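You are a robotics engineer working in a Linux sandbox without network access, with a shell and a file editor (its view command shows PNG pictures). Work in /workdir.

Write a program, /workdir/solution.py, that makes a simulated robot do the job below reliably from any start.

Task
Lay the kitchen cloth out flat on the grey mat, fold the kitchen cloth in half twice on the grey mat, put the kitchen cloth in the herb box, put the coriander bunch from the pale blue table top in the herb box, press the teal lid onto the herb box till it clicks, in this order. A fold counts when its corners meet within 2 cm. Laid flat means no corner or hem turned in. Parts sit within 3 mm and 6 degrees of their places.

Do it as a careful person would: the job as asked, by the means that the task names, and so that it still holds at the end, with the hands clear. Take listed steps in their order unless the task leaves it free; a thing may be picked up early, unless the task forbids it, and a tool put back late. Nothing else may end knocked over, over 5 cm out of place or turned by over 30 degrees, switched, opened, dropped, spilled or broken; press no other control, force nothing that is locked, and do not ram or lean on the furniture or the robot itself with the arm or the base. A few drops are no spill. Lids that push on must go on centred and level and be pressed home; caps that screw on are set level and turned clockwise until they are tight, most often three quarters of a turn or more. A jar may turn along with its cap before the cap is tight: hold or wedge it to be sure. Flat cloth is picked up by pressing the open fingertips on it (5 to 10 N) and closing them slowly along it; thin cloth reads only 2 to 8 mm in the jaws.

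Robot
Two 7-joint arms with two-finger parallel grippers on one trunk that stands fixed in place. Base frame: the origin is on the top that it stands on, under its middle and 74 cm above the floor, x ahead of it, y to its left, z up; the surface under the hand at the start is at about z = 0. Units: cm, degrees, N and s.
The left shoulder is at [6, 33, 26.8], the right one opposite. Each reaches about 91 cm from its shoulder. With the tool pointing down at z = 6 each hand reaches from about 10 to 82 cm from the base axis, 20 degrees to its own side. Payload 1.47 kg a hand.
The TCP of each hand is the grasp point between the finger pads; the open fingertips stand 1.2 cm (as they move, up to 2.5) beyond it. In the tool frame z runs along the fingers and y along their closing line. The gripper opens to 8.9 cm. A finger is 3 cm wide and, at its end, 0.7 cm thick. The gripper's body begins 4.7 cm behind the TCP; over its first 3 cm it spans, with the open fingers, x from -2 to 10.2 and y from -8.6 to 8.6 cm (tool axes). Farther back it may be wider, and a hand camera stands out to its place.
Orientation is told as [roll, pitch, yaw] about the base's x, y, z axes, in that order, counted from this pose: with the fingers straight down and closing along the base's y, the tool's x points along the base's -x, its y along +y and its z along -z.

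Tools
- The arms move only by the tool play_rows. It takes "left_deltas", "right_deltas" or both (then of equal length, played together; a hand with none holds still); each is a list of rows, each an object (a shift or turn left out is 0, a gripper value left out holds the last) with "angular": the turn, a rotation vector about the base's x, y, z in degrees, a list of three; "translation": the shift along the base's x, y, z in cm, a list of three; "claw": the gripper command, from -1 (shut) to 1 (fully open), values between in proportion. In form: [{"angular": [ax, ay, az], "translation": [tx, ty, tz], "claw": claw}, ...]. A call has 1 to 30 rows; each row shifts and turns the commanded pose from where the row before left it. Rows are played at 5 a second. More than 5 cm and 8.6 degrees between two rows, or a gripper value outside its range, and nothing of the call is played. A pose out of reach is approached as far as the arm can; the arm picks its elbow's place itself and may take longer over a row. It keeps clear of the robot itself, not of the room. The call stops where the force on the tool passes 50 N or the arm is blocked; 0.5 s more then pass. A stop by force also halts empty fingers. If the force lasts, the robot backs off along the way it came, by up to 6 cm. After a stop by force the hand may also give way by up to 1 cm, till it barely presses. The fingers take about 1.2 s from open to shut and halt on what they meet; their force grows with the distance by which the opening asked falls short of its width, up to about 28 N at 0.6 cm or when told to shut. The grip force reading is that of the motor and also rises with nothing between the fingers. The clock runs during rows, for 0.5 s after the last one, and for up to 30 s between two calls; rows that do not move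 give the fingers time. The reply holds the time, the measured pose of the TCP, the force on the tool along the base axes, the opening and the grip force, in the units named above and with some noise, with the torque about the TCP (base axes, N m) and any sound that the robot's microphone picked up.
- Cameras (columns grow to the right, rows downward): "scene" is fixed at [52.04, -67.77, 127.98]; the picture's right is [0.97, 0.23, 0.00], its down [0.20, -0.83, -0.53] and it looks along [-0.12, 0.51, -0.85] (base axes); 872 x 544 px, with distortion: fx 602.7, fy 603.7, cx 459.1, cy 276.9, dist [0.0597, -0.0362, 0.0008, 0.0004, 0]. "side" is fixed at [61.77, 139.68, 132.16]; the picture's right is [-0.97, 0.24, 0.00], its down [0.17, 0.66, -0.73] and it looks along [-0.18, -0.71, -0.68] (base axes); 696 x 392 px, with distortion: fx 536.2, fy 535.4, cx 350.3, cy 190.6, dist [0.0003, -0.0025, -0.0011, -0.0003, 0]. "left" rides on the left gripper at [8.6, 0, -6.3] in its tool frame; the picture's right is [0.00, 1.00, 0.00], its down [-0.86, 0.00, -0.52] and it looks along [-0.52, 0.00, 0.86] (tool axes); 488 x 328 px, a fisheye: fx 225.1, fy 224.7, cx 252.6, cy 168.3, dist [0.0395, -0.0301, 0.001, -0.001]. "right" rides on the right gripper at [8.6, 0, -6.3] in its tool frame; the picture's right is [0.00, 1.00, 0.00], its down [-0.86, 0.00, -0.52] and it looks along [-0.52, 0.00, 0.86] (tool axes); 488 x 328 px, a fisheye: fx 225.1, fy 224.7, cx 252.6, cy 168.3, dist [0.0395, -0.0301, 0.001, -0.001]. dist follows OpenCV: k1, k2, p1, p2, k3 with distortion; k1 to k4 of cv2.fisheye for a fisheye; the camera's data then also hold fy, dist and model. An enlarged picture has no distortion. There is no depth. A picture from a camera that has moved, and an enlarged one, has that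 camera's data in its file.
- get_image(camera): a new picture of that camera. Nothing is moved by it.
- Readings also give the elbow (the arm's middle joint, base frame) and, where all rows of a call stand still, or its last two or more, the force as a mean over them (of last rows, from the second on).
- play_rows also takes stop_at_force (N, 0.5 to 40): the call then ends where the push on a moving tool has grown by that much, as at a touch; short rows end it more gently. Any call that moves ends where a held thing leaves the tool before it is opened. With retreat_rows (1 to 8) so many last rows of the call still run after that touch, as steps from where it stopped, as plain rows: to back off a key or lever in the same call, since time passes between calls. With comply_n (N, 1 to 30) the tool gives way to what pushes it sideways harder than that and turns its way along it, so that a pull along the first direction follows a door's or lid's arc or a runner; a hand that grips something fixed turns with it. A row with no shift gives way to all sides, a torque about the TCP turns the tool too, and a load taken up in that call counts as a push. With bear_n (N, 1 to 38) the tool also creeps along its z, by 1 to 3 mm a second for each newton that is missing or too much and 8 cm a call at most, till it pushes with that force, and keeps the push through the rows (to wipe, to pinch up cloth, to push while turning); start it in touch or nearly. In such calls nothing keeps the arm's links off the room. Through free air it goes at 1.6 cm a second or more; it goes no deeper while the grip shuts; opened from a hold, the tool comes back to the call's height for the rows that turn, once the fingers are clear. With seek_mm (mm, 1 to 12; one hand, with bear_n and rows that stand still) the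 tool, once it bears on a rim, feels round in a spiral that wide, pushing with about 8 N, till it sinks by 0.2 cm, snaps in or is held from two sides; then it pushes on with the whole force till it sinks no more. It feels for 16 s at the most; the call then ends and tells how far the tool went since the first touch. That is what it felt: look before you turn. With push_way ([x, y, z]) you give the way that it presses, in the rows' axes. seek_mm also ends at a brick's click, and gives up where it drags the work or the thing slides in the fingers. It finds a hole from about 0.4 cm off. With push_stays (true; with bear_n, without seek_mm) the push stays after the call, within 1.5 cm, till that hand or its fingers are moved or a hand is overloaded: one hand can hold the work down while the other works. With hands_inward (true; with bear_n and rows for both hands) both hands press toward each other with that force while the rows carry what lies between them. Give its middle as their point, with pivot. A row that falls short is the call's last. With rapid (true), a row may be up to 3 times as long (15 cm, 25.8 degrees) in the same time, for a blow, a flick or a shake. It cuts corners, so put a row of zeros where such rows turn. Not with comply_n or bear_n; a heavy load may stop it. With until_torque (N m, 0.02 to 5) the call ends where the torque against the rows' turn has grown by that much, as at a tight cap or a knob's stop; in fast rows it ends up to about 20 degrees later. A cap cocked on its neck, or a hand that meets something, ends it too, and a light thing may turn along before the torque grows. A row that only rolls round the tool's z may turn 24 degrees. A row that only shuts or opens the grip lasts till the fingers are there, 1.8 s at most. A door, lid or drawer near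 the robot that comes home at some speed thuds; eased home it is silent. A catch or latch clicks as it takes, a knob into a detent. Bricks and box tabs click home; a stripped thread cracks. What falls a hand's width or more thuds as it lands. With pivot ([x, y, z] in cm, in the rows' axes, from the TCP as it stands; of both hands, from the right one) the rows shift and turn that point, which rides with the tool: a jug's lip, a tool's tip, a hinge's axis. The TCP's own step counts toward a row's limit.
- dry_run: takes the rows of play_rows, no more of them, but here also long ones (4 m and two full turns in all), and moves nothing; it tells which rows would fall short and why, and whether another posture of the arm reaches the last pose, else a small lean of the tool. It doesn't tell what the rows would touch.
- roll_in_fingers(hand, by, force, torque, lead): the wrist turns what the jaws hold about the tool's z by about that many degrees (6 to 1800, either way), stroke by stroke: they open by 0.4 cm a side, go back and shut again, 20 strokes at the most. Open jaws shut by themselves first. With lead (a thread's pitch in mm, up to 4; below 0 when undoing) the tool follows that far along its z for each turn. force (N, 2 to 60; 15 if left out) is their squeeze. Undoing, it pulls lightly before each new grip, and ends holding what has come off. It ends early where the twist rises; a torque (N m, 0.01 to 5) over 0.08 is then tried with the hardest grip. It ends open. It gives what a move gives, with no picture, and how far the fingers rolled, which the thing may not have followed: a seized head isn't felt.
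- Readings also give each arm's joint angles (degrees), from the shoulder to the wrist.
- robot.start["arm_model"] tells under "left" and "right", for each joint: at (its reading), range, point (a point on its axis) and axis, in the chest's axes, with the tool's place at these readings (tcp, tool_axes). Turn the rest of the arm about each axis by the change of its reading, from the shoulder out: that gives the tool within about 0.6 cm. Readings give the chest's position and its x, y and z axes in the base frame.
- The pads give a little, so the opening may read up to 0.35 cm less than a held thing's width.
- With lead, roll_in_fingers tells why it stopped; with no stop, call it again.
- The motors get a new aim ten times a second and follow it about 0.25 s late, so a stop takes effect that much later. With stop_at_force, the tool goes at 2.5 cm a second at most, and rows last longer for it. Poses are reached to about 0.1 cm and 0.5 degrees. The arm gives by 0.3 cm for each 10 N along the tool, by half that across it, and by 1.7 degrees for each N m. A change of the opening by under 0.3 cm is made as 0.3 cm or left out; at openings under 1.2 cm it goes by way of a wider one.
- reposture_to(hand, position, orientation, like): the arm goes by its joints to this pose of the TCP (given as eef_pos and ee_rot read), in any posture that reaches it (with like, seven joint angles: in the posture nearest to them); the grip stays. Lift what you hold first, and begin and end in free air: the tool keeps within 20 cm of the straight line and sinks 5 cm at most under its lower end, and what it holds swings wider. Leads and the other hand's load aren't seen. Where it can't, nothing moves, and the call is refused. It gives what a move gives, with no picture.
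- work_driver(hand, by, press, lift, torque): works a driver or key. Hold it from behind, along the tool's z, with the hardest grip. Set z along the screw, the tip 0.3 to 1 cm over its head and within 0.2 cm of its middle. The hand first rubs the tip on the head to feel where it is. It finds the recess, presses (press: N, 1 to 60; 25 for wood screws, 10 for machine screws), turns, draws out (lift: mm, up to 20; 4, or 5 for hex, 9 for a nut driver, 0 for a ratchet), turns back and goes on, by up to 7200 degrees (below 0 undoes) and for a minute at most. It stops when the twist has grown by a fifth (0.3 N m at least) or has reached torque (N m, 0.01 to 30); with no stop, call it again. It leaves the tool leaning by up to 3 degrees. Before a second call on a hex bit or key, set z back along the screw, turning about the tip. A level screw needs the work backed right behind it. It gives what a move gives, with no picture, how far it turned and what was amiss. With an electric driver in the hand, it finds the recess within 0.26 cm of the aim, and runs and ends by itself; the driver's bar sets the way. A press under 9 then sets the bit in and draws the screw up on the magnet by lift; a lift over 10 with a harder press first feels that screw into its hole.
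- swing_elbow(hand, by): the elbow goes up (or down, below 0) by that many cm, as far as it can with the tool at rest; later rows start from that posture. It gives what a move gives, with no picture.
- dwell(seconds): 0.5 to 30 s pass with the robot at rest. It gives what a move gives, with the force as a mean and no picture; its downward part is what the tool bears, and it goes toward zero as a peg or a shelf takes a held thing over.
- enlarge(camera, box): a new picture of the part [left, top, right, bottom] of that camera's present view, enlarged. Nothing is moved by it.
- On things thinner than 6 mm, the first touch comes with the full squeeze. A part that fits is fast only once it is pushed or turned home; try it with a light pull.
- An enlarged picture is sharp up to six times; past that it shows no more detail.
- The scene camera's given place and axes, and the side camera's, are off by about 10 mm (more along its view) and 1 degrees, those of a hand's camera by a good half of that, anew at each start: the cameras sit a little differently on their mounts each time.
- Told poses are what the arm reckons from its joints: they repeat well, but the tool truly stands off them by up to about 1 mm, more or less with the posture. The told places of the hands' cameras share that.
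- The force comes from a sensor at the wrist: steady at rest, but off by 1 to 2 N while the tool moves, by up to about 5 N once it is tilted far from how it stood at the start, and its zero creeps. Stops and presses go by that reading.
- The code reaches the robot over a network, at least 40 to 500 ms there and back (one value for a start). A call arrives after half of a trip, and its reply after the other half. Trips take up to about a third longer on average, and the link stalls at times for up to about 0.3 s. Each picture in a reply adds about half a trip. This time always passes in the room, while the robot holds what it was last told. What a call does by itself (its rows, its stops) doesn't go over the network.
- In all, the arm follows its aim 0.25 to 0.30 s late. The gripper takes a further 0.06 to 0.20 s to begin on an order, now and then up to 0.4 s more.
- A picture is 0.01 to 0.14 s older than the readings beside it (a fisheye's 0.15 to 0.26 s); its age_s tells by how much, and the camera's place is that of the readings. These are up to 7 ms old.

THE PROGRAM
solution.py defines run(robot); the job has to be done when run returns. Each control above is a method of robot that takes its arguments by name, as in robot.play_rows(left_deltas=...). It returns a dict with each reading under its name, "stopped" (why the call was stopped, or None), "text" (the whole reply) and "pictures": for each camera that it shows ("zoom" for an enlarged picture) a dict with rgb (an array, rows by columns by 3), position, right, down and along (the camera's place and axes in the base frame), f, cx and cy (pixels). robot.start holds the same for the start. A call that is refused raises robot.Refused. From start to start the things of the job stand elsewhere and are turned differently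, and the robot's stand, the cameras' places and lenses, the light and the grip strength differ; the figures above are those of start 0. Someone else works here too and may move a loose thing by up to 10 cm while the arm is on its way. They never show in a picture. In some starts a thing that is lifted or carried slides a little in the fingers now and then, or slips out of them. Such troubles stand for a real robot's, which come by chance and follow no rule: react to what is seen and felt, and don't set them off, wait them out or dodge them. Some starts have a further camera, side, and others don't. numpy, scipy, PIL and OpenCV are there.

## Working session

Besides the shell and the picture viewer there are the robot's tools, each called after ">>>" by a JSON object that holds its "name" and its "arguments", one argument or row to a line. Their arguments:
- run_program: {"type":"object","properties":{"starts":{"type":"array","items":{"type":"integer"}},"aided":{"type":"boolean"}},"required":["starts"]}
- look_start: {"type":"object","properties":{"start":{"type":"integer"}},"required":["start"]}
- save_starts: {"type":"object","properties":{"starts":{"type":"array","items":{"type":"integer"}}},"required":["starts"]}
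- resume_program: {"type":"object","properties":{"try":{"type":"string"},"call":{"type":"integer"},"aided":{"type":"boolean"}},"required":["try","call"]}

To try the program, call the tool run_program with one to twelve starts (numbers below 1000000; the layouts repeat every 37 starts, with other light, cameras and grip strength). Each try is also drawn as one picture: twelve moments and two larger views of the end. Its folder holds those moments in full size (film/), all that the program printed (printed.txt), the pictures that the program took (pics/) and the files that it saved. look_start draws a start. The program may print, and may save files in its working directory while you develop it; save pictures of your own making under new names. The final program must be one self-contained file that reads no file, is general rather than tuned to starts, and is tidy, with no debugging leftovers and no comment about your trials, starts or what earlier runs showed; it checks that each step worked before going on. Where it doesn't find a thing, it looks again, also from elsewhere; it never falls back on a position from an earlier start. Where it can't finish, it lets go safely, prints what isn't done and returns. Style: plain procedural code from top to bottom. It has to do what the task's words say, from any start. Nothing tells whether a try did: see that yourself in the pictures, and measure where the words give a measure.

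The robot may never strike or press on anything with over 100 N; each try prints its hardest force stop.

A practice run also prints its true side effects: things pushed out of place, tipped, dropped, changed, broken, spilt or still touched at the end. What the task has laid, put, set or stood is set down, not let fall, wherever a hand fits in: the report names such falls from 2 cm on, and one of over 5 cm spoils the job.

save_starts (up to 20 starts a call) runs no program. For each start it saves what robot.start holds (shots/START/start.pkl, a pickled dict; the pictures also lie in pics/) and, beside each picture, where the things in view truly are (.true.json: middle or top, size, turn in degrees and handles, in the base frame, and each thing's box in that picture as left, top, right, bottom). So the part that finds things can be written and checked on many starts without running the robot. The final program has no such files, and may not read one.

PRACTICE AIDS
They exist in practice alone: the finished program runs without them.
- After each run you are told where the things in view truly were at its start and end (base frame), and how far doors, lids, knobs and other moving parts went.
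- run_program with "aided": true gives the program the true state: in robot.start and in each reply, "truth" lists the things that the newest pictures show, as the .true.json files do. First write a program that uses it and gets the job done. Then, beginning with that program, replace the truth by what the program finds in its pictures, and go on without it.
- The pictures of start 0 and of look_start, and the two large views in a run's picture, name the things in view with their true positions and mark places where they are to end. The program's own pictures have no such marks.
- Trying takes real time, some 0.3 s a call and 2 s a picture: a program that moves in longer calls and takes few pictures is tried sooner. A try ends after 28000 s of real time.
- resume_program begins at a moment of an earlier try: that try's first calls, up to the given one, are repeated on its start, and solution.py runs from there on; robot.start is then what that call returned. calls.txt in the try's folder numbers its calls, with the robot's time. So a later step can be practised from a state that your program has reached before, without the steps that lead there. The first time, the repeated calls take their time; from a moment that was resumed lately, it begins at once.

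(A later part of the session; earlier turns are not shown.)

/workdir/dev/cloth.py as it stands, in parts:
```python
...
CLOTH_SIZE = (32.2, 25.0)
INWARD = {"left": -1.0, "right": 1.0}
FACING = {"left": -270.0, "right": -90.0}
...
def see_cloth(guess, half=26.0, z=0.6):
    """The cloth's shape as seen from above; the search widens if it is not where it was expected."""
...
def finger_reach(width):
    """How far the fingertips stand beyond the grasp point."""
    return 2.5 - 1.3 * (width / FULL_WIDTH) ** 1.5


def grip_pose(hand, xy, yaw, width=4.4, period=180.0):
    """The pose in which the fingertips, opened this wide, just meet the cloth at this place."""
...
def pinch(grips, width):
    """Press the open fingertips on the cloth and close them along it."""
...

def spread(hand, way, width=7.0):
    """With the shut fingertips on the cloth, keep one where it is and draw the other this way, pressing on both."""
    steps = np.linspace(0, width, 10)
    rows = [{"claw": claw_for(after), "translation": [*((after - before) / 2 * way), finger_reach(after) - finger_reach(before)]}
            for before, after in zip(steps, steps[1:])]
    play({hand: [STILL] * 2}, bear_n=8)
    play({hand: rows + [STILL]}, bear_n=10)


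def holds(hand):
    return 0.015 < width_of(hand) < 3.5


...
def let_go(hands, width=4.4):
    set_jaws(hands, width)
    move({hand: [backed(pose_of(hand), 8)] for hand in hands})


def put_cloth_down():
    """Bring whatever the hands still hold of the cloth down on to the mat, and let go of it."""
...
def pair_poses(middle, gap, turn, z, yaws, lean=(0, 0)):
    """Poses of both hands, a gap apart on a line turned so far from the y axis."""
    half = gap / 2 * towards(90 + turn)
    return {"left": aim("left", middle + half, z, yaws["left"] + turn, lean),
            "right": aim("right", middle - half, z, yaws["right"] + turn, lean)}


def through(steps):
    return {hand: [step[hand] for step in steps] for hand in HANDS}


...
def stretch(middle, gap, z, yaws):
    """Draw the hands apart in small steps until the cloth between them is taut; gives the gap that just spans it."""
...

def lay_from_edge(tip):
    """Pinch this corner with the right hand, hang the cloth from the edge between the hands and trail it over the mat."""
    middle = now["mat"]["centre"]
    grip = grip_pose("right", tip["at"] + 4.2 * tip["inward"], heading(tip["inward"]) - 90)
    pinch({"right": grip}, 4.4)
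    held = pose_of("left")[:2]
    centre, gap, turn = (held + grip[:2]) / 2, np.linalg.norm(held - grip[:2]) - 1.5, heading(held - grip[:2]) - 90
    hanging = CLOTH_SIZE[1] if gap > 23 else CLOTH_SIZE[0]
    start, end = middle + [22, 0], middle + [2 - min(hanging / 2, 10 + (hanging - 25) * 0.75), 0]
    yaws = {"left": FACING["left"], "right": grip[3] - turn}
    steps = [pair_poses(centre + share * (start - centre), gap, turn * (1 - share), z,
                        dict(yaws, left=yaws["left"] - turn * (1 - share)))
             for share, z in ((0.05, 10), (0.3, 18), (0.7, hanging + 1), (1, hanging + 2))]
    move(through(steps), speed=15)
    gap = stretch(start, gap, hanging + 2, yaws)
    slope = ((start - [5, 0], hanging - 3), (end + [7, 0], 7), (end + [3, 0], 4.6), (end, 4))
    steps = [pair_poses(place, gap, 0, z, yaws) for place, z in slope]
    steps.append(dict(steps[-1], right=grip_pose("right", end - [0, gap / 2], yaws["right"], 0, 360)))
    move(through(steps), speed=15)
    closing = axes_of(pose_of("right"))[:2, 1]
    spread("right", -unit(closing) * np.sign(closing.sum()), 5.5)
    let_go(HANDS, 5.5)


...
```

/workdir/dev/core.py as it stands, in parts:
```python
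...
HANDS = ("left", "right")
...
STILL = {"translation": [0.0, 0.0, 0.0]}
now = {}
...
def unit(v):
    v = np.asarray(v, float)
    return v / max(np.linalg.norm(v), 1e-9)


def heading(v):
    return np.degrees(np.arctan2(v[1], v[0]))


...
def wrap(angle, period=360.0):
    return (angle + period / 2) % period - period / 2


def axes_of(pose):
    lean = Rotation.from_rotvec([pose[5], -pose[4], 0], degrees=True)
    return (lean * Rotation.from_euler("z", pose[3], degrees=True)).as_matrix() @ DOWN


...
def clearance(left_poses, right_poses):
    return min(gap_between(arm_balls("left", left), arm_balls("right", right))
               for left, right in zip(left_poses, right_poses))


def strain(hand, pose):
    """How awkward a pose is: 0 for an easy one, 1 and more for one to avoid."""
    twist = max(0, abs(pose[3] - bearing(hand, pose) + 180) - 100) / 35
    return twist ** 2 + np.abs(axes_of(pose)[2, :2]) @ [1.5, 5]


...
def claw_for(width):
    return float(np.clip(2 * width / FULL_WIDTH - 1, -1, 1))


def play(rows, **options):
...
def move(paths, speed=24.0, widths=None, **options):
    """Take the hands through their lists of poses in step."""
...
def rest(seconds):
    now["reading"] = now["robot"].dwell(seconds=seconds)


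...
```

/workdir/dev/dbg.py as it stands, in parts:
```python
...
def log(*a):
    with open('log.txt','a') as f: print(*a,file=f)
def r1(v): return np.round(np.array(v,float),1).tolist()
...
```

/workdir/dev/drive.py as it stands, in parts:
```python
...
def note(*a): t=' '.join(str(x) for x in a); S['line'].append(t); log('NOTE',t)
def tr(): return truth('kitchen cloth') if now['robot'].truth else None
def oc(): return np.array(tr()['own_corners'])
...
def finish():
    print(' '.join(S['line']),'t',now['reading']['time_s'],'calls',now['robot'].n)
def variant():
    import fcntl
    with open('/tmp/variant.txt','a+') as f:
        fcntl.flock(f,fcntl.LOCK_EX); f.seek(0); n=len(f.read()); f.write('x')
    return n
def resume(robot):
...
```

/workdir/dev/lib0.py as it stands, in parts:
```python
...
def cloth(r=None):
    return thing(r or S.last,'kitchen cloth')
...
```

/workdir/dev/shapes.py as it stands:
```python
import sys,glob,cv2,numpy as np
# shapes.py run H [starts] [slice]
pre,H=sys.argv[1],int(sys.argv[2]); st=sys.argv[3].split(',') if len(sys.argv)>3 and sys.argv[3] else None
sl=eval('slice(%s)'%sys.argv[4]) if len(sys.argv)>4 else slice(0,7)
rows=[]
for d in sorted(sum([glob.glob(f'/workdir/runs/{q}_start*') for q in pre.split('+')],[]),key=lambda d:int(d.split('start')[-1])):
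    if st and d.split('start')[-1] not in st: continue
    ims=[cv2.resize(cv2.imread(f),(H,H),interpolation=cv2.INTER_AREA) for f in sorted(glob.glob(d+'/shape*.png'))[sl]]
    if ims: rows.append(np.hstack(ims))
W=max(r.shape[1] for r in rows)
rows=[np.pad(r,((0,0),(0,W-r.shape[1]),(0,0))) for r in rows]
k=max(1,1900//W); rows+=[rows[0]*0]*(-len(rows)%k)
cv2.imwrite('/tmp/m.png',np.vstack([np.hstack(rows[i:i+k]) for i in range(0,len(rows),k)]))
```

```bash
cd /workdir/runs/070_start2; cut -c1-230 log.txt | sed -n 8,60p; cd /workdir/dev; python3 shapes.py 069+070+071 380 "" "0,3"
```

```text
4 get_image w6 left 
5 play_rows w7 t170.2 
     l n1 [27.8, 15.2, 29.6] [0, 15, 180] F[-0.2, -1.1, -0.1] w5.52 q[-22, -76, 39, 145, 39, 88, -1] e37.91
     r n1 [36.1, -18.0, 33.0] [0, 0, -180] F[-0.2, -0.8, -0.4] w5.47 q[13, -28, 10, 126, 5, 82, 21] e55.08
     cloth [[50.2, 2.4, 0.4], [45.1, 27.3, 0.4], [19.4, 28.7, 2.5], [17.7, 5.6, 0.4]] 0.84 top3.6
6 enlarge w10 left 
SEEN 1 area 687 [30.4, 23.2] gaps [1.1, 0.2, 4.2, 0.3] bulge 3.1 [34.8, 14.8] 176.6 (0.84, 3.6, [[50.2, 2.4, 0.4], [45.1, 27.3, 0.4], [19.4, 28.7, 2.5], [17.7, 5.6, 0.4]])
NOTE [0.84]
7 play_rows w14 t174.8 
     l n16 [35.0, 15.6, 6.5] [0, 0, 124] F[0.1, 0.1, 0.4] w0.0 q[-44, -26, 80, 153, 42, 41, -55] e53.4
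     r n16 [21.9, 6.9, 6.4] [0, 0, -56] F[-0.2, -0.6, -0.2] w0.0 q[44, 10, 24, 137, -7, 35, -50] e54.91
     cloth [[50.2, 2.4, 0.4], [45.1, 27.3, 0.4], [19.4, 28.7, 2.5], [17.7, 5.6, 0.4]] 0.84 top3.6
8 play_rows w16 t176.1 
     l n3 [34.9, 15.5, 3.0] [0, 0, 124] F[0.1, 0.2, 0.4] w0.0 q[-58, -21, 96, 154, 44, 32, -57] e53.91
     r n3 [22.1, 6.8, 3.0] [0, 0, -56] F[0.1, -0.8, -0.2] w0.0 q[44, 15, 22, 138, -11, 29, -48] e53.89
     cloth [[50.2, 2.4, 0.4], [45.1, 27.3, 0.4], [19.4, 28.7, 2.5], [17.7, 5.6, 0.5]] 0.84 top3.6
9 play_rows w19 t177.1 bear_n=12 push_stays=True
     r n2 [22.2, 7.1, 2.9] [0, 0, -56] F[-2.1, -5.0, 17.2] w0.0 q[45, 15, 22, 137, -12, 28, -47] e53.8
     cloth [[50.2, 2.4, 0.4], [45.1, 27.3, 0.4], [19.4, 28.7, 2.5], [17.8, 5.8, 0.6]] 0.84 top3.6
10 play_rows w31 t181.2 bear_n=7
     l n17 [49.7, 25.6, 2.9] [0, 0, 124] F[-1.0, -0.2, 3.3] w0.0 q[-108, -33, 119, 131, 47, 41, -79] e49.9
     cloth [[54.4, 7.1, 0.4], [52.9, 31.9, 0.4], [29.4, 34.3, 2.1], [30.8, 9.4, 0.7]] 0.72 top3.2
11 dwell w35 t182.3 seconds=0.5
     cloth [[54.4, 7.1, 0.4], [52.9, 31.9, 0.4], [29.4, 34.3, 2.2], [30.8, 9.4, 0.7]] 0.72 top3.2
NOTE 0.72
12 play_rows w42 t186.7 
     l n18 [35.1, 21.6, 6.5] [0, 0, 176] F[0.2, 0.0, 0.2] w0.0 q[-51, -42, 79, 156, 58, 51, -24] e49.21
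     r n18 [33.8, 5.8, 5.6] [-1, 0, 177] F[-0.1, -0.5, -0.5] w0.0 q[44, 17, 10, 128, -4, 35, 60] e53.39
     cloth [[54.4, 7.1, 0.4], [53.0, 31.9, 0.4], [29.3, 34.3, 2.1], [30.8, 9.4, 0.7]] 0.73 top3.2
13 play_rows w45 t188.0 
     l n3 [35.2, 21.6, 3.0] [0, 0, 176] F[0.0, 0.3, 0.4] w0.0 q[-60, -38, 91, 155, 62, 44, -26] e50.01
     r n3 [34.2, 6.2, 3.0] [0, 0, 177] F[-0.1, -0.8, -0.1] w0.0 q[46, 22, 9, 126, -6, 33, 62] e52.12
     cloth [[54.4, 7.1, 0.4], [53.0, 31.9, 0.4], [29.3, 34.3, 2.1], [30.8, 9.4, 0.7]] 0.73 top3.2
14 play_rows w48 t189.0 bear_n=12 push_stays=True
     r n2 [34.2, 6.2, 2.7] [0, 0, 177] F[-5.0, -7.1, 15.7] w0.0 q[46, 22, 9, 125, -6, 33, 62] e52.0
     cloth [[54.4, 7.1, 0.4], [53.0, 31.9, 0.4], [29.3, 34.3, 2.1], [30.8, 9.4, 0.7]] 0.73 top3.2
15 play_rows w56 t191.1 bear_n=7
     l n7 [35.8, 27.2, 2.9] [0, 0, 177] F[-0.8, -2.7, 8.7] w0.0 q[-66, -35, 88, 158, 61, 41, -35] e50.91
     cloth [[52.9, 7.4, 0.4], [53.4, 32.1, 0.4], [32.3, 38.9, 0.1], [30.1, 15.4, 0.6]] 0.68 top3.1
16 dwell w60 t192.2 seconds=0.5
     cloth [[52.9, 7.4, 0.4], [53.4, 32.1, 0.4], [32.3, 38.9, 0.1], [30.1, 15.4, 0.6]] 0.67 top3.1
NOTE 0.67
17 play_rows w66 t195.2 
     l n6 [22.2, 22.4, 6.5] [-6, -10, 177] F[0.2, 0.8, 0.5] w0.0 q[-9, -42, 52, 171, 38, 58, 1] e50.6
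     r n6 [21.1, 6.9, 5.9] [0, 0, 177] F[-0.2, -0.5, -0.2] w0.0 q[53, 9, 16, 137, -5, 34, 76] e54.9
     cloth [[52.7, 7.4, 0.4], [53.4, 32.1, 0.4], [32.4, 39.1, 0.1], [30.0, 15.4, 0.7]] 0.67 top3.1
18 play_rows w68 t196.8 
     l n3 [22.5, 22.2, 3.2] [-6, -10, 178] F[0.3, 0.7, 0.3] w0.0 q[-4, -26, 47, 172, 30, 42, 9] e54.69
     r n3 [21.1, 6.9, 3.0] [0, 0, 177] F[-0.1, -0.4, -0.3] w0.0 q[53, 14, 15, 138, -8, 28, 78] e54.0
     cloth [[52.7, 7.4, 0.4], [53.4, 32.1, 0.4], [32.4, 39.1, 0.1], [30.0, 15.4, 0.7]] 0.67 top3.1
19 play_rows w70 t197.8 bear_n=12 push_stays=True
     r n2 [21.0, 6.9, 2.7] [0, 0, 177] F[-3.6, -9.7, 19.0] w0.0 q[53, 14, 15, 138, -8, 28, 78] e53.89
     cloth [[52.7, 7.4, 0.4], [53.4, 32.1, 0.4], [32.4, 39.1, 0.1], [30.0, 15.4, 0.7]] 0.67 top3.1
```

View /tmp/m.png

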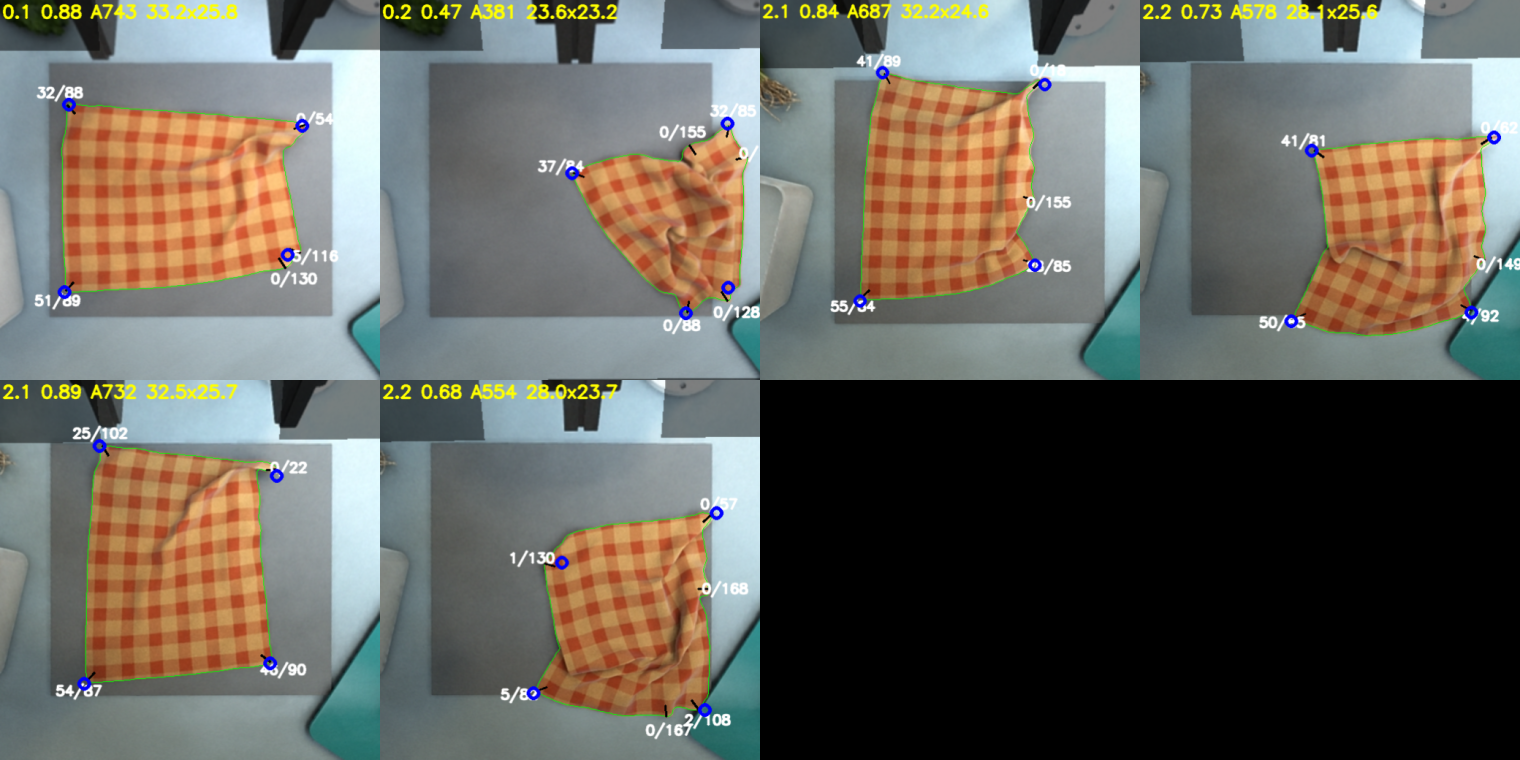

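```bash
cd /workdir/dev; sed -n '182,202p' old_cloth.py; python3 - <<'E'
s=open('/workdir/dev/cloth.py').read()
s=s[:s.index('def lay_from_edge(tip):')]
s+='''def corner_grip(hand, tip, flip=0, period=180.0):
    return grip_pose(hand, tip["at"] + 4.2 * tip["inward"], heading(tip["inward"]) - 90 + flip, period=period)


def plan_lay(grips, turning):
    """How to hang the cloth from the edge between two grips and trail it over the mat; these hands turn with the edge."""
    middle, line = now["mat"]["centre"], grips["left"][:2] - grips["right"][:2]
    centre, gap, turn = grips["right"][:2] + line / 2, np.linalg.norm(line) - 1.5, wrap(heading(line) - 90)
    hanging = CLOTH_SIZE[1] if gap > 21.5 + 2 * (len(turning) == 1) else CLOTH_SIZE[0]
    start, end = middle + [22, 0], middle + [2.5 - min(hanging / 2, 15), 0]
    yaws = {hand: grips[hand][3] - turn * (hand in turning) for hand in HANDS}
    lift = [pair_poses(centre + share * (start - centre), gap, turn * (1 - share), z,
                       {hand: yaws[hand] - turn * (1 - share) * (hand not in turning) for hand in HANDS})
            for share, z in ((0.05, 10), (0.3, 18), (0.5, hanging - 2), (0.75, hanging + 1), (1, hanging + 2))]
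    paths = through([grips, *lift, pair_poses(end, gap, 0, 3, yaws)])
    cost = abs(turn) / 150 + sum(strain(hand, path[0]) + 0.5 * strain(hand, path[-1]) for hand, path in paths.items())
    if clearance(*paths.values()) < 1.5 or max(np.abs(np.diff(path, axis=0)[:, 3]).max() for path in paths.values()) > 120:
        cost = np.inf
    return {"grips": {hand: grips[hand] for hand in turning}, "lift": lift, "yaws": yaws, "start": start, "end": end,
            "gap": gap, "hanging": hanging, "cost": cost}


def lay_cloth(plan):
    """Pinch up, hang and trail the cloth; the fingers open along the pinched corners, which smooths them out again."""
    start, end, yaws, hanging = plan["start"], plan["end"], plan["yaws"], plan["hanging"]
    pinch(plan["grips"], 4.4)
    move(through(plan["lift"]), speed=15)
    gap = stretch(start, plan["gap"], hanging + 2, yaws)
    slope = ((start - [5, 0], hanging - 3), (end + [7, 0], 7), (end + [3, 0], 4.6), (end, 4))
    steps = [pair_poses(place, gap, 0, z, yaws) for place, z in slope]
    landings = {hand: grip_pose(hand, end - [0, INWARD[hand] * gap / 2], yaws[hand], 0, 360) for hand in plan["grips"]}
    move(through(steps + [{**steps[-1], **landings}]), speed=15)
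    closing = {hand: unit(axes_of(pose)[:2, 1]) for hand, pose in landings.items()}
    spread({hand: way * np.sign(way @ [-1, -INWARD[hand]]) for hand, way in closing.items()}, 5.5)
    let_go(HANDS, 5.5)


def edge_plans(shape):
    """Ways to lay the cloth anew from two neighbouring bare corners, each with its merit."""
    plans = []
    for tips in itertools.permutations(shape["tips"], 2):
        line = tips[0]["at"] - tips[1]["at"]
        length = min(CLOTH_SIZE, key=lambda side: abs(side - 1 - np.linalg.norm(line)))
        slant = max(abs(abs(wrap(heading(tip["inward"]) - heading(way * line))) - 45) for tip, way in zip(tips, (-1, 1)))
        clean = min(tip["clean"] for tip in tips)
        if abs(np.linalg.norm(line) - length + 1) > 2.5 or slant > 25 or clean < 0.1:
            continue
        for flips in itertools.product((0, 180), repeat=2):
            plan = plan_lay({hand: corner_grip(hand, tip, flip, 360) for hand, tip, flip in zip(HANDS, tips, flips)}, HANDS)
            plans.append((min(clean, 0.3) * (1 + 2 * (length == CLOTH_SIZE[0])) / (1 + plan["cost"] / 2), plan))
    return [entry for entry in plans if entry[1]["cost"] < 4]
'''
a=s.index('def spread('); b=s.index('def holds(')
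s=s[:a]+'''def spread(ways, width):
    """With the shut fingertips pressed on the cloth, keep one where it is and draw the other the given way."""
    steps = np.linspace(0, width, 10)
    play({hand: [STILL] * 2 for hand in ways}, bear_n=8)
    play({hand: [{"claw": claw_for(after),
                  "translation": [*((after - before) / 2 * way), finger_reach(after) - finger_reach(before)]}
                 for before, after in zip(steps, steps[1:])] + [STILL] for hand, way in ways.items()}, bear_n=10)


'''+s[b:]
open('/workdir/dev/cloth.py','w').write(s)
E
cat > /workdir/solution.py <<'E'
import sys; sys.path.insert(0,'/workdir/dev')
from drive import *
def run(robot):
    m=resume(robot)
    sh=cloth.see_cloth(m)
    for k in range(2):
        plans=edge_plans(sh)
        if not plans: note('noplan'); break
        merit,p=max(plans,key=lambda e:e[0]); note('m%.2f c%.1f h%d'%(merit,p['cost'],p['hanging'])); log(p['grips'])
        try: lay_cloth(p)
        except Trouble as e: note(str(e)[:50]); put_cloth_down()
        sh=cloth.see_cloth(m); b=sh['box']; note(r1(b['size']),r1(b['gaps']),r1(b['centre']-m),'%.0f'%b['angle'])
    finish()
E
```

```text
    return middle


def edge_pairs(shape):
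    """Pairs of tips worth holding with both hands, each with its merit and the length of cloth that would hang."""
    tips, pairs = shape["tips"], []
    for first in tips:
        for second in tips:
            chord = second["at"] - first["at"]
            length = np.linalg.norm(chord)
            if length < 19:
                continue
            skew = min(abs(wrap(heading(side) - heading(chord))) for side in first["sides"])
            straight = first["clean"] * np.exp(-(skew / 13) ** 2) * (0.65 + 0.35 * second["clean"])
            for held, hanging, worth in ((*CLOTH_SIZE, 1.0), (*CLOTH_SIZE[::-1], 0.6)):
                merit = worth * straight * np.exp(-((length - held + 0.8) / 3) ** 2)
                pairs.append((merit, first, second, hanging))
            across = min(length / 36, 1) ** 2 * (0.1 + 0.12 * first["clean"] + 0.05 * second["clean"])
            pairs.append((across, first, second, CLOTH_SIZE[1]))
    return sorted(pairs, key=lambda pair: -pair[0])
```

>>> {"name": "resume_program", "arguments": {
  "try": "065_start0",
  "call": 85,
  "aided": true
}}

```text
start 0: the program ran to its end; ended at 191 s after 16 calls; force stops 0; side effects: none; picture: runs/072_start0/film.png
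truly, at the start (base frame, cm): kitchen cloth middle [22.4, 43.4, 2.2], its own corners [[18.7, 34.4, 0.1], [26.0, 35.6, 0.1], [20.3, 49.4, 0.1], [11.0, 45.9, 0.1]], 24% lying open; grey mat top [36.4, 8.0, 0.3], turned -90.0 degrees; herb box top [46.2, -27.1, 0.4], turned -82.0 degrees; coriander bunch middle [10.9, -16.0, 1.7], turned -116.0 degrees; herb box middle [46.2, -27.1, 3.5], turned -82.0 degrees; herb box lid middle [55.4, 43.7, 1.8], turned 127.0 degrees; rack post middle [40.4, -45.0, 10.1], turned -90.0 degrees; rack post middle [34.4, -45.0, 10.1], turned -90.0 degrees; rack post middle [28.4, -45.0, 10.1], turned -90.0 degrees
truly, at the end (base frame, cm): kitchen cloth middle [36.8, 6.3, 0.8], its own corners [[49.7, -5.9, 0.5], [25.1, -8.2, 1.0], [27.0, 22.8, 0.7], [45.5, 21.3, 0.4]], 85% lying open; grey mat top [36.4, 8.0, 0.3], turned -90.0 degrees; herb box top [46.2, -27.1, 0.4], turned -82.0 degrees; coriander bunch middle [10.9, -16.0, 1.7], turned -116.0 degrees; herb box middle [46.2, -27.1, 3.5], turned -82.0 degrees; herb box lid middle [55.4, 43.7, 1.8], turned 127.0 degrees; rack post middle [34.4, -45.0, 10.1], turned -90.0 degrees; rack post middle [40.4, -45.0, 10.1], turned -90.0 degrees; rack post middle [28.4, -45.0, 10.1], turned -90.0 degrees; rack post middle [22.4, -45.0, 10.1], turned -90.0 degrees; post holder middle [31.4, -45.0, 1.8], turned -90.0 degrees; yellow basket middle [33.4, -59.5, 3.1], turned 0.0 degrees
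[0.88] m0.12 c3.2 h32 the cloth is not in the fingers [0.85] [31.4, 24.1] [0.3, 0.6, 3.8, 3.2] [1.2, -1.8] 87 noplan t 190.4 calls 14
```

>>> {"name": "resume_program", "arguments": {
  "try": "068_start2",
  "call": 89,
  "aided": true
}}

```text
start 2: the program ran to its end; ended at 229 s after 36 calls; force stops 0; side effects: none; picture: runs/073_start2/film.png
truly, at the start (base frame, cm): kitchen cloth middle [22.8, 50.1, 2.0], its own corners [[19.9, 41.9, 0.1], [29.1, 44.3, 0.1], [22.7, 57.7, 2.6], [11.8, 46.4, 0.1]], 27% lying open; grey mat top [36.4, 18.0, 0.3], turned -90.0 degrees; herb box top [40.3, -17.1, 0.4], turned -103.0 degrees; coriander bunch middle [16.9, -13.6, 1.7], turned 44.0 degrees; herb box middle [40.3, -17.1, 3.5], turned -103.0 degrees; herb box lid middle [54.2, 47.3, 1.8], turned 146.0 degrees
truly, at the end (base frame, cm): kitchen cloth middle [33.4, 14.9, 0.7], its own corners [[50.0, 3.4, 0.4], [45.2, 26.8, 0.4], [17.8, 28.2, 1.0], [18.6, 5.2, 0.4]], 87% lying open; grey mat top [36.4, 18.0, 0.3], turned -90.0 degrees; herb box top [40.3, -17.1, 0.4], turned -103.0 degrees; coriander bunch middle [16.9, -13.6, 1.7], turned 44.0 degrees; herb box middle [40.3, -17.1, 3.5], turned -103.0 degrees; herb box lid middle [54.2, 47.3, 1.8], turned 146.0 degrees; rack post middle [34.4, -35.0, 10.1], turned -90.0 degrees; rack post middle [40.4, -35.0, 10.1], turned -90.0 degrees; rack post middle [28.4, -35.0, 10.1], turned -90.0 degrees; rack post middle [22.4, -35.0, 10.1], turned -90.0 degrees; post holder middle [31.4, -35.0, 1.8], turned -90.0 degrees; yellow basket middle [33.4, -49.5, 3.1], turned 0.0 degrees
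[0.84] m0.52 c1.4 h25 the cloth is not in the fingers [0.88] [31.1, 24.5] [2.3, 0.3, 4.1, 0.6] [-2.3, -3.0] 179 m0.37 c1.4 h25 the cloth is not in the fingers [0.87] [31.1, 24.8] [2.8, 1.3, 3.9, 0.3] [-2.8, -3.1] 179 t 228.5 calls 34
```

```bash
cd /workdir/runs/073_start2; cut -c1-260 log.txt | sed -n 12,45p;  cd ../072_start0; cut -c1-260 log.txt | sed -n 10,30p; cd /workdir/dev; python3 shapes.py 072+073 380 "" "0,3"
```

```text
     cloth [[50.2, 2.4, 0.4], [45.1, 27.3, 0.4], [19.4, 28.7, 2.5], [17.7, 5.6, 0.4]] 0.84 top3.6
6 enlarge w7 left 
SEEN 1 area 689 [30.4, 23.3] gaps [1.1, 0.2, 4.2, 0.3] bulge 3.1 [34.8, 14.8] 176.6 (0.84, 3.6, [[50.2, 2.4, 0.4], [45.1, 27.3, 0.4], [19.4, 28.7, 2.5], [17.7, 5.6, 0.4]])
NOTE [0.84]
NOTE m0.52 c1.4 h25
{'left': array([  21.60859746,    7.98769988,    2.54810519, -240.69578024,
          0.        ,    0.        ]), 'right': array([  46.87939868,    5.55358682,    2.54810519, -136.40115744,
          0.        ,    0.        ])}
7 play_rows w10 t174.4 
     l n10 [21.6, 8.0, 6.0] [0, 0, 119] F[0.1, 0.1, 0.4] w4.4 q[-13, -52, 79, 158, 64, 59, -49] e45.69
     r n10 [47.0, 5.5, 6.2] [0, 0, -136] F[-0.1, -0.7, -0.2] w4.35 q[26, 31, 19, 106, -14, 46, 9] e49.4
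     cloth [[50.2, 2.4, 0.4], [45.1, 27.3, 0.4], [19.4, 28.7, 2.5], [17.7, 5.6, 0.4]] 0.84 top3.6
8 play_rows w11 t175.7 
     l n3 [21.6, 7.9, 2.8] [0, 0, 119] F[-1.3, 1.8, 9.3] w4.48 q[-19, -48, 89, 158, 71, 53, -51] e46.31
     r n3 [46.9, 5.6, 2.8] [0, 0, -136] F[-0.9, -1.3, 5.8] w4.4 q[27, 35, 18, 106, -16, 42, 10] e48.01
     cloth [[50.4, 2.5, 0.4], [45.1, 27.3, 0.4], [19.4, 28.7, 2.5], [17.8, 5.6, 0.5]] 0.84 top3.6
9 play_rows w14 t176.8 bear_n=10
     l n2 [21.6, 7.9, 2.8] [0, 0, 119] F[-0.5, 1.6, 9.5] w4.48 q[-18, -48, 89, 158, 71, 52, -51] e46.29
     r n2 [46.9, 5.6, 2.8] [0, 0, -136] F[-2.0, -3.5, 10.7] w4.45 q[27, 35, 18, 106, -16, 42, 10] e48.01
     cloth [[50.4, 2.5, 0.4], [45.1, 27.3, 0.4], [19.4, 28.7, 2.5], [17.8, 5.6, 0.5]] 0.84 top3.6
10 play_rows w32 t184.6 bear_n=10
     l n6 [21.7, 7.8, 3.0] [0, 0, 119] F[-4.1, 2.5, 19.2] w0.24 q[-18, -48, 88, 158, 71, 52, -51] e46.41
     r n6 [47.1, 5.6, 2.9] [0, 0, -136] F[0.5, -2.2, 8.5] w0.0 q[27, 35, 18, 106, -16, 42, 10] e48.01
     cloth [[48.7, 4.3, 0.4], [45.3, 27.0, 0.4], [18.9, 28.6, 1.9], [19.6, 6.4, 0.4]] 0.85 top2.4
NOTE the cloth is not in the fingers
11 play_rows w39 t188.2 
     r n1 [47.1, 5.6, 2.9] [0, 0, -136] F[-0.4, -0.6, -0.3] w8.88 q[27, 35, 18, 106, -16, 42, 10] e47.99
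     cloth [[50.0, 2.6, 0.4], [45.3, 27.1, 0.4], [18.8, 28.7, 1.8], [19.6, 6.4, 0.4]] 0.87 top2.4
12 play_rows w42 t189.5 
     r n2 [46.7, 5.6, 10.3] [0, 0, -136] F[0.2, -0.6, -0.2] w8.88 q[25, 27, 21, 104, -12, 51, 8] e50.7
     cloth [[50.0, 2.6, 0.4], [45.3, 27.1, 0.4], [18.8, 28.7, 1.8], [19.6, 6.4, 0.4]] 0.87 top2.4
13 play_rows w46 t191.7 
     r n8 [36.0, -18.1, 32.8] [0, 0, 180] F[-0.3, -0.6, -0.5] w8.88 q[12, -29, 11, 127, 6, 82, 21] e55.01
     cloth [[50.0, 2.6, 0.4], [45.3, 27.1, 0.4], [18.8, 28.7, 1.8], [19.6, 6.4, 0.4]] 0.87 top2.4
NOTE m0.12 c3.2 h32
{'left': array([  47.09866668,   -6.13007768,    2.54810519, -132.70881367,
          0.        ,    0.        ]), 'right': array([  28.01667446,   -6.10416694,    2.54810519, -230.62711569,
          0.        ,    0.        ])}
4 play_rows w7 t166.0 
     l n9 [47.2, -6.2, 6.1] [0, 0, -133] F[-0.4, -0.2, 0.3] w4.41 q[12, 37, 37, 103, -28, 50, 109] e47.79
     r n9 [28.0, -6.1, 6.1] [0, 0, 129] F[-0.1, 0.2, 0.4] w4.41 q[15, -5, 36, 153, 6, 31, 97] e56.4
     cloth [[50.4, -9.2, 0.4], [24.7, -8.6, 1.0], [27.6, 23.4, 1.0], [45.3, 21.4, 0.4]] 0.88 top4.6
5 play_rows w8 t167.3 
     l n3 [47.1, -6.1, 2.8] [0, 0, -133] F[-0.8, 0.9, 6.2] w4.41 q[14, 40, 34, 104, -30, 46, 110] e46.5
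     r n3 [28.2, -6.1, 2.8] [0, 0, 129] F[-1.0, -1.3, 7.3] w4.45 q[14, 3, 36, 154, -5, 24, 105] e55.81
     cloth [[50.4, -9.2, 0.4], [24.7, -8.6, 0.9], [27.6, 23.4, 1.0], [45.3, 21.4, 0.4]] 0.88 top4.5
6 play_rows w10 t168.5 bear_n=10
     l n2 [47.1, -6.1, 2.8] [0, 0, -133] F[-2.1, 1.6, 9.4] w4.45 q[14, 40, 34, 103, -30, 46, 110] e46.4
     r n2 [28.2, -6.1, 2.8] [0, 0, 129] F[-0.6, -2.3, 10.0] w4.45 q[14, 3, 36, 154, -5, 24, 105] e55.81
     cloth [[50.4, -9.2, 0.4], [24.7, -8.6, 0.9], [27.6, 23.4, 1.0], [45.3, 21.4, 0.4]] 0.88 top4.5
7 play_rows w28 t176.2 bear_n=10
     l n6 [47.2, -6.3, 2.9] [0, 0, -133] F[-0.5, -0.9, 10.0] w0.0 q[14, 40, 34, 103, -30, 46, 110] e46.5
     r n6 [28.2, -6.0, 2.9] [0, 0, 130] F[0.6, -0.9, 7.5] w0.25 q[14, 3, 36, 154, -5, 24, 105] e55.81
     cloth [[48.9, -7.6, 0.4], [26.4, -7.0, 0.9], [27.0, 22.8, 0.7], [45.5, 21.4, 0.4]] 0.86 top4.2
NOTE the cloth is not in the fingers
```

View /tmp/m.png

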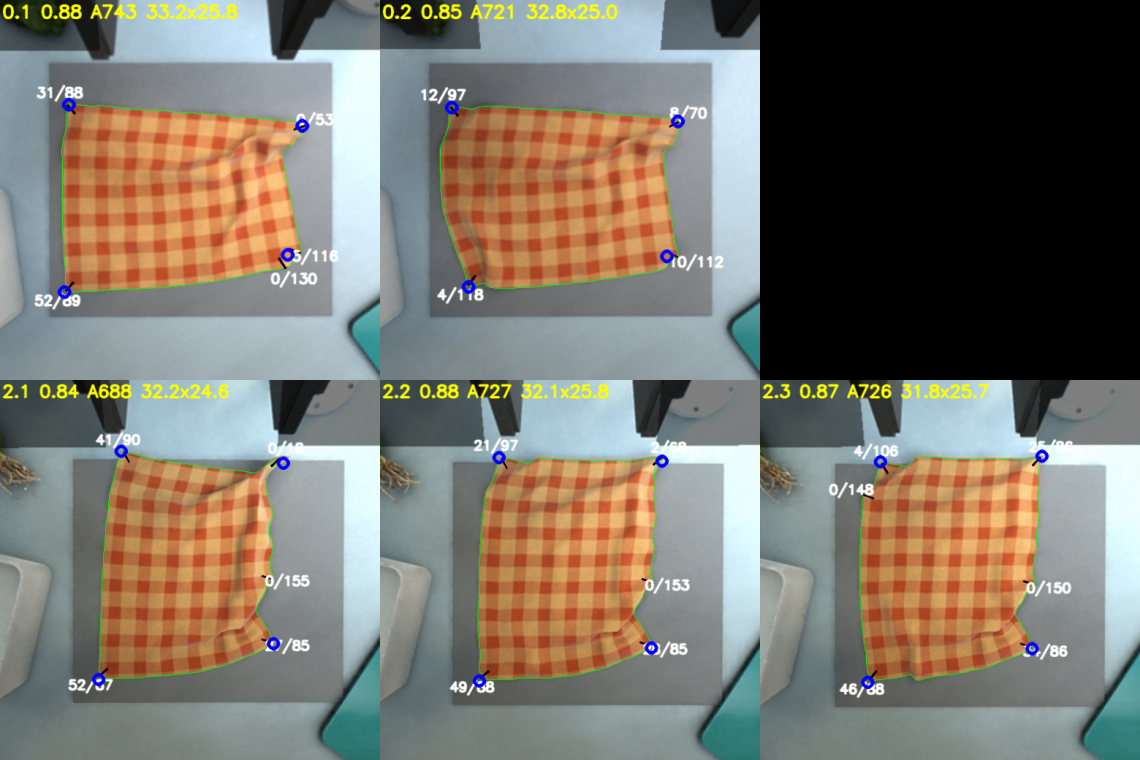

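```bash
cd /workdir; tail -3 runs/061_start3/calls.txt | cut -c1-150; rm -f /tmp/variant.txt; cat > /workdir/solution.py <<'E'
import sys; sys.path.insert(0,'/workdir/dev')
from drive import *
cloth.need_hold=lambda h:None
def run(robot):
    m=resume(robot); v=variant(); depth,width=[(4.4,6.0),(5.2,7.5),(2.9,4.4),(3.4,6.0)][v%4]; note(depth,width)
    c=oc()[:,:2]; mid=c.mean(0)
    for sx in (1,-1):
        g={};ways={}
        for h in HANDS:
            i=np.argmax((c-mid)@[sx,-INWARD[h]]); inw=unit(unit(c[(i+1)%4]-c[i])+unit(c[i-1]-c[i])); ways[h]=-inw
            g[h]=grip_pose(h,c[i]+depth*inw,heading(inw)-90,width)
        cloth.pinch(g,width); a=oc()
        spread(ways,width+1); let_go(HANDS,width+1); rest(.5); note(tr()['lies_open'])
    sh=cloth.see_cloth(m); note(r1(sh['box']['gaps'])); finish()
E
```

```text
107 241.1 s dwell
108 245.1 s play_rows
109 245.4 s enlarge
```

>>> {"name": "resume_program", "arguments": {
  "try": "010_start2",
  "call": 56,
  "aided": true
}}

```text
start 2: the program ran to its end; ended at 210 s after 23 calls; force stops 0; side effects: none; picture: runs/074_start2/film.png
truly, at the start (base frame, cm): kitchen cloth middle [22.8, 50.1, 2.0], its own corners [[19.9, 41.9, 0.1], [29.1, 44.3, 0.1], [22.7, 57.7, 2.6], [11.8, 46.4, 0.1]], 27% lying open; grey mat top [36.4, 18.0, 0.3], turned -90.0 degrees; herb box top [40.3, -17.1, 0.4], turned -103.0 degrees; coriander bunch middle [16.9, -13.6, 1.7], turned 44.0 degrees; herb box middle [40.3, -17.1, 3.5], turned -103.0 degrees; herb box lid middle [54.2, 47.3, 1.8], turned 146.0 degrees
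truly, at the end (base frame, cm): kitchen cloth middle [40.4, 18.9, 0.5], its own corners [[29.1, 2.6, 0.4], [53.0, 3.1, 0.4], [52.6, 35.4, 0.4], [27.0, 34.2, 0.5]], 96% lying open; grey mat top [36.4, 18.0, 0.3], turned -90.0 degrees; herb box top [45.8, -15.7, 0.4], turned -103.0 degrees; coriander bunch middle [16.9, -13.6, 1.7], turned 44.0 degrees; herb box middle [45.8, -15.7, 3.5], turned -103.0 degrees; herb box lid middle [54.6, 48.0, 1.8], turned 148.0 degrees; rack post middle [34.4, -35.0, 10.1], turned -90.0 degrees; rack post middle [40.4, -35.0, 10.1], turned -90.0 degrees; rack post middle [28.4, -35.0, 10.1], turned -90.0 degrees; rack post middle [22.4, -35.0, 10.1], turned -90.0 degrees; post holder middle [31.4, -35.0, 1.8], turned -90.0 degrees; yellow basket middle [33.4, -49.5, 3.1], turned 0.0 degrees
4.4 6.0 p 0.4 0.35 0.97 p 0.4 0.13 0.96 [0.96] [0.5, 0.8, 0.4, 0.3] t 209.3 calls 21
```

>>> {"name": "resume_program", "arguments": {
  "try": "010_start2",
  "call": 56,
  "aided": true
}}

```text
start 2: the program ran to its end; ended at 211 s after 23 calls; force stops 0; side effects: none; picture: runs/075_start2/film.png
truly, at the start (base frame, cm): kitchen cloth middle [22.8, 50.1, 2.0], its own corners [[19.9, 41.9, 0.1], [29.1, 44.3, 0.1], [22.7, 57.7, 2.6], [11.8, 46.4, 0.1]], 27% lying open; grey mat top [36.4, 18.0, 0.3], turned -90.0 degrees; herb box top [40.3, -17.1, 0.4], turned -103.0 degrees; coriander bunch middle [16.9, -13.6, 1.7], turned 44.0 degrees; herb box middle [40.3, -17.1, 3.5], turned -103.0 degrees; herb box lid middle [54.2, 47.3, 1.8], turned 146.0 degrees
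truly, at the end (base frame, cm): kitchen cloth middle [39.4, 18.7, 0.5], its own corners [[27.2, 2.2, 0.4], [52.3, 3.0, 0.4], [51.8, 35.0, 0.4], [26.8, 34.3, 0.4]], 97% lying open; grey mat top [36.4, 18.0, 0.3], turned -90.0 degrees; herb box top [45.8, -15.7, 0.4], turned -103.0 degrees; coriander bunch middle [16.9, -13.6, 1.7], turned 44.0 degrees; herb box middle [45.8, -15.7, 3.5], turned -103.0 degrees; herb box lid middle [54.9, 48.6, 1.8], turned 148.0 degrees; rack post middle [34.4, -35.0, 10.1], turned -90.0 degrees; rack post middle [40.4, -35.0, 10.1], turned -90.0 degrees; rack post middle [28.4, -35.0, 10.1], turned -90.0 degrees; rack post middle [22.4, -35.0, 10.1], turned -90.0 degrees; post holder middle [31.4, -35.0, 1.8], turned -90.0 degrees; yellow basket middle [33.4, -49.5, 3.1], turned 0.0 degrees
5.2 7.5 p 0.45 0.29 0.98 p 0.35 0.77 0.97 [0.97] [0.6, 0.2, 0.4, 0.4] t 210.8 calls 21
```

>>> {"name": "resume_program", "arguments": {
  "try": "010_start2",
  "call": 56,
  "aided": true
}}

```text
start 2: the program ran to its end; ended at 201 s after 23 calls; force stops 0; side effects: none; picture: runs/076_start2/film.png
truly, at the start (base frame, cm): kitchen cloth middle [22.8, 50.1, 2.0], its own corners [[19.9, 41.9, 0.1], [29.1, 44.3, 0.1], [22.7, 57.7, 2.6], [11.8, 46.4, 0.1]], 27% lying open; grey mat top [36.4, 18.0, 0.3], turned -90.0 degrees; herb box top [40.3, -17.1, 0.4], turned -103.0 degrees; coriander bunch middle [16.9, -13.6, 1.7], turned 44.0 degrees; herb box middle [40.3, -17.1, 3.5], turned -103.0 degrees; herb box lid middle [54.2, 47.3, 1.8], turned 146.0 degrees
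truly, at the end (base frame, cm): kitchen cloth middle [40.1, 19.3, 0.5], its own corners [[28.2, 4.1, 0.4], [52.4, 3.2, 0.4], [53.0, 35.3, 0.4], [27.5, 34.9, 0.4]], 98% lying open; grey mat top [36.4, 18.0, 0.3], turned -90.0 degrees; herb box top [45.8, -15.7, 0.4], turned -103.0 degrees; coriander bunch middle [16.9, -13.6, 1.7], turned 44.0 degrees; herb box middle [45.8, -15.7, 3.5], turned -103.0 degrees; herb box lid middle [54.4, 48.0, 1.8], turned 147.0 degrees; rack post middle [34.4, -35.0, 10.1], turned -90.0 degrees; rack post middle [40.4, -35.0, 10.1], turned -90.0 degrees; rack post middle [28.4, -35.0, 10.1], turned -90.0 degrees; rack post middle [22.4, -35.0, 10.1], turned -90.0 degrees; post holder middle [31.4, -35.0, 1.8], turned -90.0 degrees; yellow basket middle [33.4, -49.5, 3.1], turned 0.0 degrees
2.9 4.4 p 0.8 0.77 0.97 p 0.29 0.0 0.98 [0.98] [0.9, 1.6, 0.5, 0.3] t 200.7 calls 21
```

>>> {"name": "resume_program", "arguments": {
  "try": "010_start2",
  "call": 56,
  "aided": true
}}

```text
start 2: the program ran to its end; ended at 209 s after 23 calls; force stops 0; side effects: none; picture: runs/077_start2/film.png
truly, at the start (base frame, cm): kitchen cloth middle [22.8, 50.1, 2.0], its own corners [[19.9, 41.9, 0.1], [29.1, 44.3, 0.1], [22.7, 57.7, 2.6], [11.8, 46.4, 0.1]], 27% lying open; grey mat top [36.4, 18.0, 0.3], turned -90.0 degrees; herb box top [40.3, -17.1, 0.4], turned -103.0 degrees; coriander bunch middle [16.9, -13.6, 1.7], turned 44.0 degrees; herb box middle [40.3, -17.1, 3.5], turned -103.0 degrees; herb box lid middle [54.2, 47.3, 1.8], turned 146.0 degrees
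truly, at the end (base frame, cm): kitchen cloth middle [40.1, 17.9, 0.5], its own corners [[27.5, 1.9, 0.4], [52.7, 2.5, 0.4], [52.8, 33.9, 0.4], [28.3, 33.4, 0.4]], 98% lying open; grey mat top [36.4, 18.0, 0.3], turned -90.0 degrees; herb box top [45.8, -15.7, 0.4], turned -103.0 degrees; coriander bunch middle [16.9, -13.6, 1.7], turned 44.0 degrees; herb box middle [45.8, -15.7, 3.5], turned -103.0 degrees; herb box lid middle [54.9, 48.8, 1.8], turned 149.0 degrees; rack post middle [34.4, -35.0, 10.1], turned -90.0 degrees; rack post middle [40.4, -35.0, 10.1], turned -90.0 degrees; rack post middle [28.4, -35.0, 10.1], turned -90.0 degrees; rack post middle [22.4, -35.0, 10.1], turned -90.0 degrees; post holder middle [31.4, -35.0, 1.8], turned -90.0 degrees; yellow basket middle [33.4, -49.5, 3.1], turned 0.0 degrees
3.4 6.0 p 0.45 0.35 0.95 p 0.4 0.35 0.98 [0.98] [1.2, 0.4, 0.8, 0.4] t 208.5 calls 21
```

```bash
cd /workdir/dev; python3 - <<'E'
s=open('/workdir/dev/cloth.py').read()
s=s.replace('''    return grip_pose(hand, tip["at"] + 4.2 * tip["inward"], heading(tip["inward"]) - 90 + flip, period=period)''',
'''    return grip_pose(hand, tip["at"] + 4.6 * tip["inward"], heading(tip["inward"]) - 90 + flip, PINCH, period)''')
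s=s.replace('pinch(plan["grips"], 4.4)','pinch(plan["grips"], PINCH)')
s=s.replace('''closing.items()}, 5.5)
    let_go(HANDS, 5.5)''','''closing.items()}, PINCH + 1)
    let_go(HANDS, PINCH + 1)''')
s=s.replace('INWARD = {','PINCH = 6.5\nINWARD = {')
s=s.replace("gap > 21.5 + 2 * (len(turning) == 1)","gap > 20.5 + 2.5 * (len(turning) == 1)")
open('/workdir/dev/cloth.py','w').write(s)
E
cat > /workdir/solution.py <<'E'
import sys; sys.path.insert(0,'/workdir/dev')
from drive import *
def run(robot):
    m=resume(robot)
    sh=cloth.see_cloth(m)
    for k in range(2):
        plans=edge_plans(sh)
        if not plans: note('noplan'); break
        merit,p=max(plans,key=lambda e:e[0]); note('m%.2f c%.1f h%d'%(merit,p['cost'],p['hanging'])); log(p['grips'])
        try: lay_cloth(p)
        except Trouble as e: note(str(e)[:50]); put_cloth_down()
        sh=cloth.see_cloth(m); b=sh['box']; note(r1(b['size']),r1(b['gaps']),r1(b['centre']-m),'%.0f'%b['angle'])
    finish()
E
```

```text
(no output)
```

>>> {"name": "resume_program", "arguments": {
  "try": "065_start0",
  "call": 85,
  "aided": true
}}

```text
start 0: the program ran to its end; ended at 163 s after 5 calls; force stops 0; side effects: none; picture: runs/078_start0/film.png
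truly, at the start (base frame, cm): kitchen cloth middle [22.4, 43.4, 2.2], its own corners [[18.7, 34.4, 0.1], [26.0, 35.6, 0.1], [20.3, 49.4, 0.1], [11.0, 45.9, 0.1]], 24% lying open; grey mat top [36.4, 8.0, 0.3], turned -90.0 degrees; herb box top [46.2, -27.1, 0.4], turned -82.0 degrees; coriander bunch middle [10.9, -16.0, 1.7], turned -116.0 degrees; herb box middle [46.2, -27.1, 3.5], turned -82.0 degrees; herb box lid middle [55.4, 43.7, 1.8], turned 127.0 degrees; rack post middle [40.4, -45.0, 10.1], turned -90.0 degrees; rack post middle [34.4, -45.0, 10.1], turned -90.0 degrees; rack post middle [28.4, -45.0, 10.1], turned -90.0 degrees
truly, at the end (base frame, cm): kitchen cloth middle [37.0, 6.6, 0.7], its own corners [[50.4, -9.2, 0.4], [24.7, -8.6, 1.0], [27.6, 23.4, 1.0], [45.3, 21.4, 0.4]], 88% lying open; grey mat top [36.4, 8.0, 0.3], turned -90.0 degrees; herb box top [46.2, -27.1, 0.4], turned -82.0 degrees; coriander bunch middle [10.9, -16.0, 1.7], turned -116.0 degrees; herb box middle [46.2, -27.1, 3.5], turned -82.0 degrees; herb box lid middle [55.4, 43.7, 1.8], turned 127.0 degrees; rack post middle [34.4, -45.0, 10.1], turned -90.0 degrees; rack post middle [40.4, -45.0, 10.1], turned -90.0 degrees; rack post middle [28.4, -45.0, 10.1], turned -90.0 degrees; rack post middle [22.4, -45.0, 10.1], turned -90.0 degrees; post holder middle [31.4, -45.0, 1.8], turned -90.0 degrees; yellow basket middle [33.4, -59.5, 3.1], turned 0.0 degrees
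[0.88] noplan t 162.1 calls 3
```

>>> {"name": "resume_program", "arguments": {
  "try": "068_start2",
  "call": 89,
  "aided": true
}}

```text
start 2: the program ran to its end; ended at 240 s after 36 calls; force stops 0; side effects: none; picture: runs/079_start2/film.png
truly, at the start (base frame, cm): kitchen cloth middle [22.8, 50.1, 2.0], its own corners [[19.9, 41.9, 0.1], [29.1, 44.3, 0.1], [22.7, 57.7, 2.6], [11.8, 46.4, 0.1]], 27% lying open; grey mat top [36.4, 18.0, 0.3], turned -90.0 degrees; herb box top [40.3, -17.1, 0.4], turned -103.0 degrees; coriander bunch middle [16.9, -13.6, 1.7], turned 44.0 degrees; herb box middle [40.3, -17.1, 3.5], turned -103.0 degrees; herb box lid middle [54.2, 47.3, 1.8], turned 146.0 degrees
truly, at the end (base frame, cm): kitchen cloth middle [34.5, 16.2, 0.6], its own corners [[40.2, -3.3, 0.1], [27.1, 4.2, 1.4], [32.3, 34.4, 2.1], [49.2, 27.8, 0.4]], 77% lying open; grey mat top [36.4, 18.0, 0.3], turned -90.0 degrees; herb box top [40.3, -17.1, 0.4], turned -103.0 degrees; coriander bunch middle [16.9, -13.6, 1.7], turned 44.0 degrees; herb box middle [40.3, -17.1, 3.5], turned -103.0 degrees; herb box lid middle [54.2, 47.3, 1.8], turned 146.0 degrees; rack post middle [34.4, -35.0, 10.1], turned -90.0 degrees; rack post middle [40.4, -35.0, 10.1], turned -90.0 degrees; rack post middle [28.4, -35.0, 10.1], turned -90.0 degrees; rack post middle [22.4, -35.0, 10.1], turned -90.0 degrees; post holder middle [31.4, -35.0, 1.8], turned -90.0 degrees; yellow basket middle [33.4, -49.5, 3.1], turned 0.0 degrees
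[0.84] m0.53 c1.4 h25 p 0.32 0.29 gap24.1 [0.97] [32.2, 24.6] [1.4, 0.4, 0.9, 0.3] [-2.1, -0.0] 91 m0.79 c0.3 h25 p 0.35 0.35 gap24.4 [0.77] [32.1, 19.7] [1.1, 1.9, 0.7, 0.9] [-0.8, -2.6] 74 t 239.4 calls 34
```

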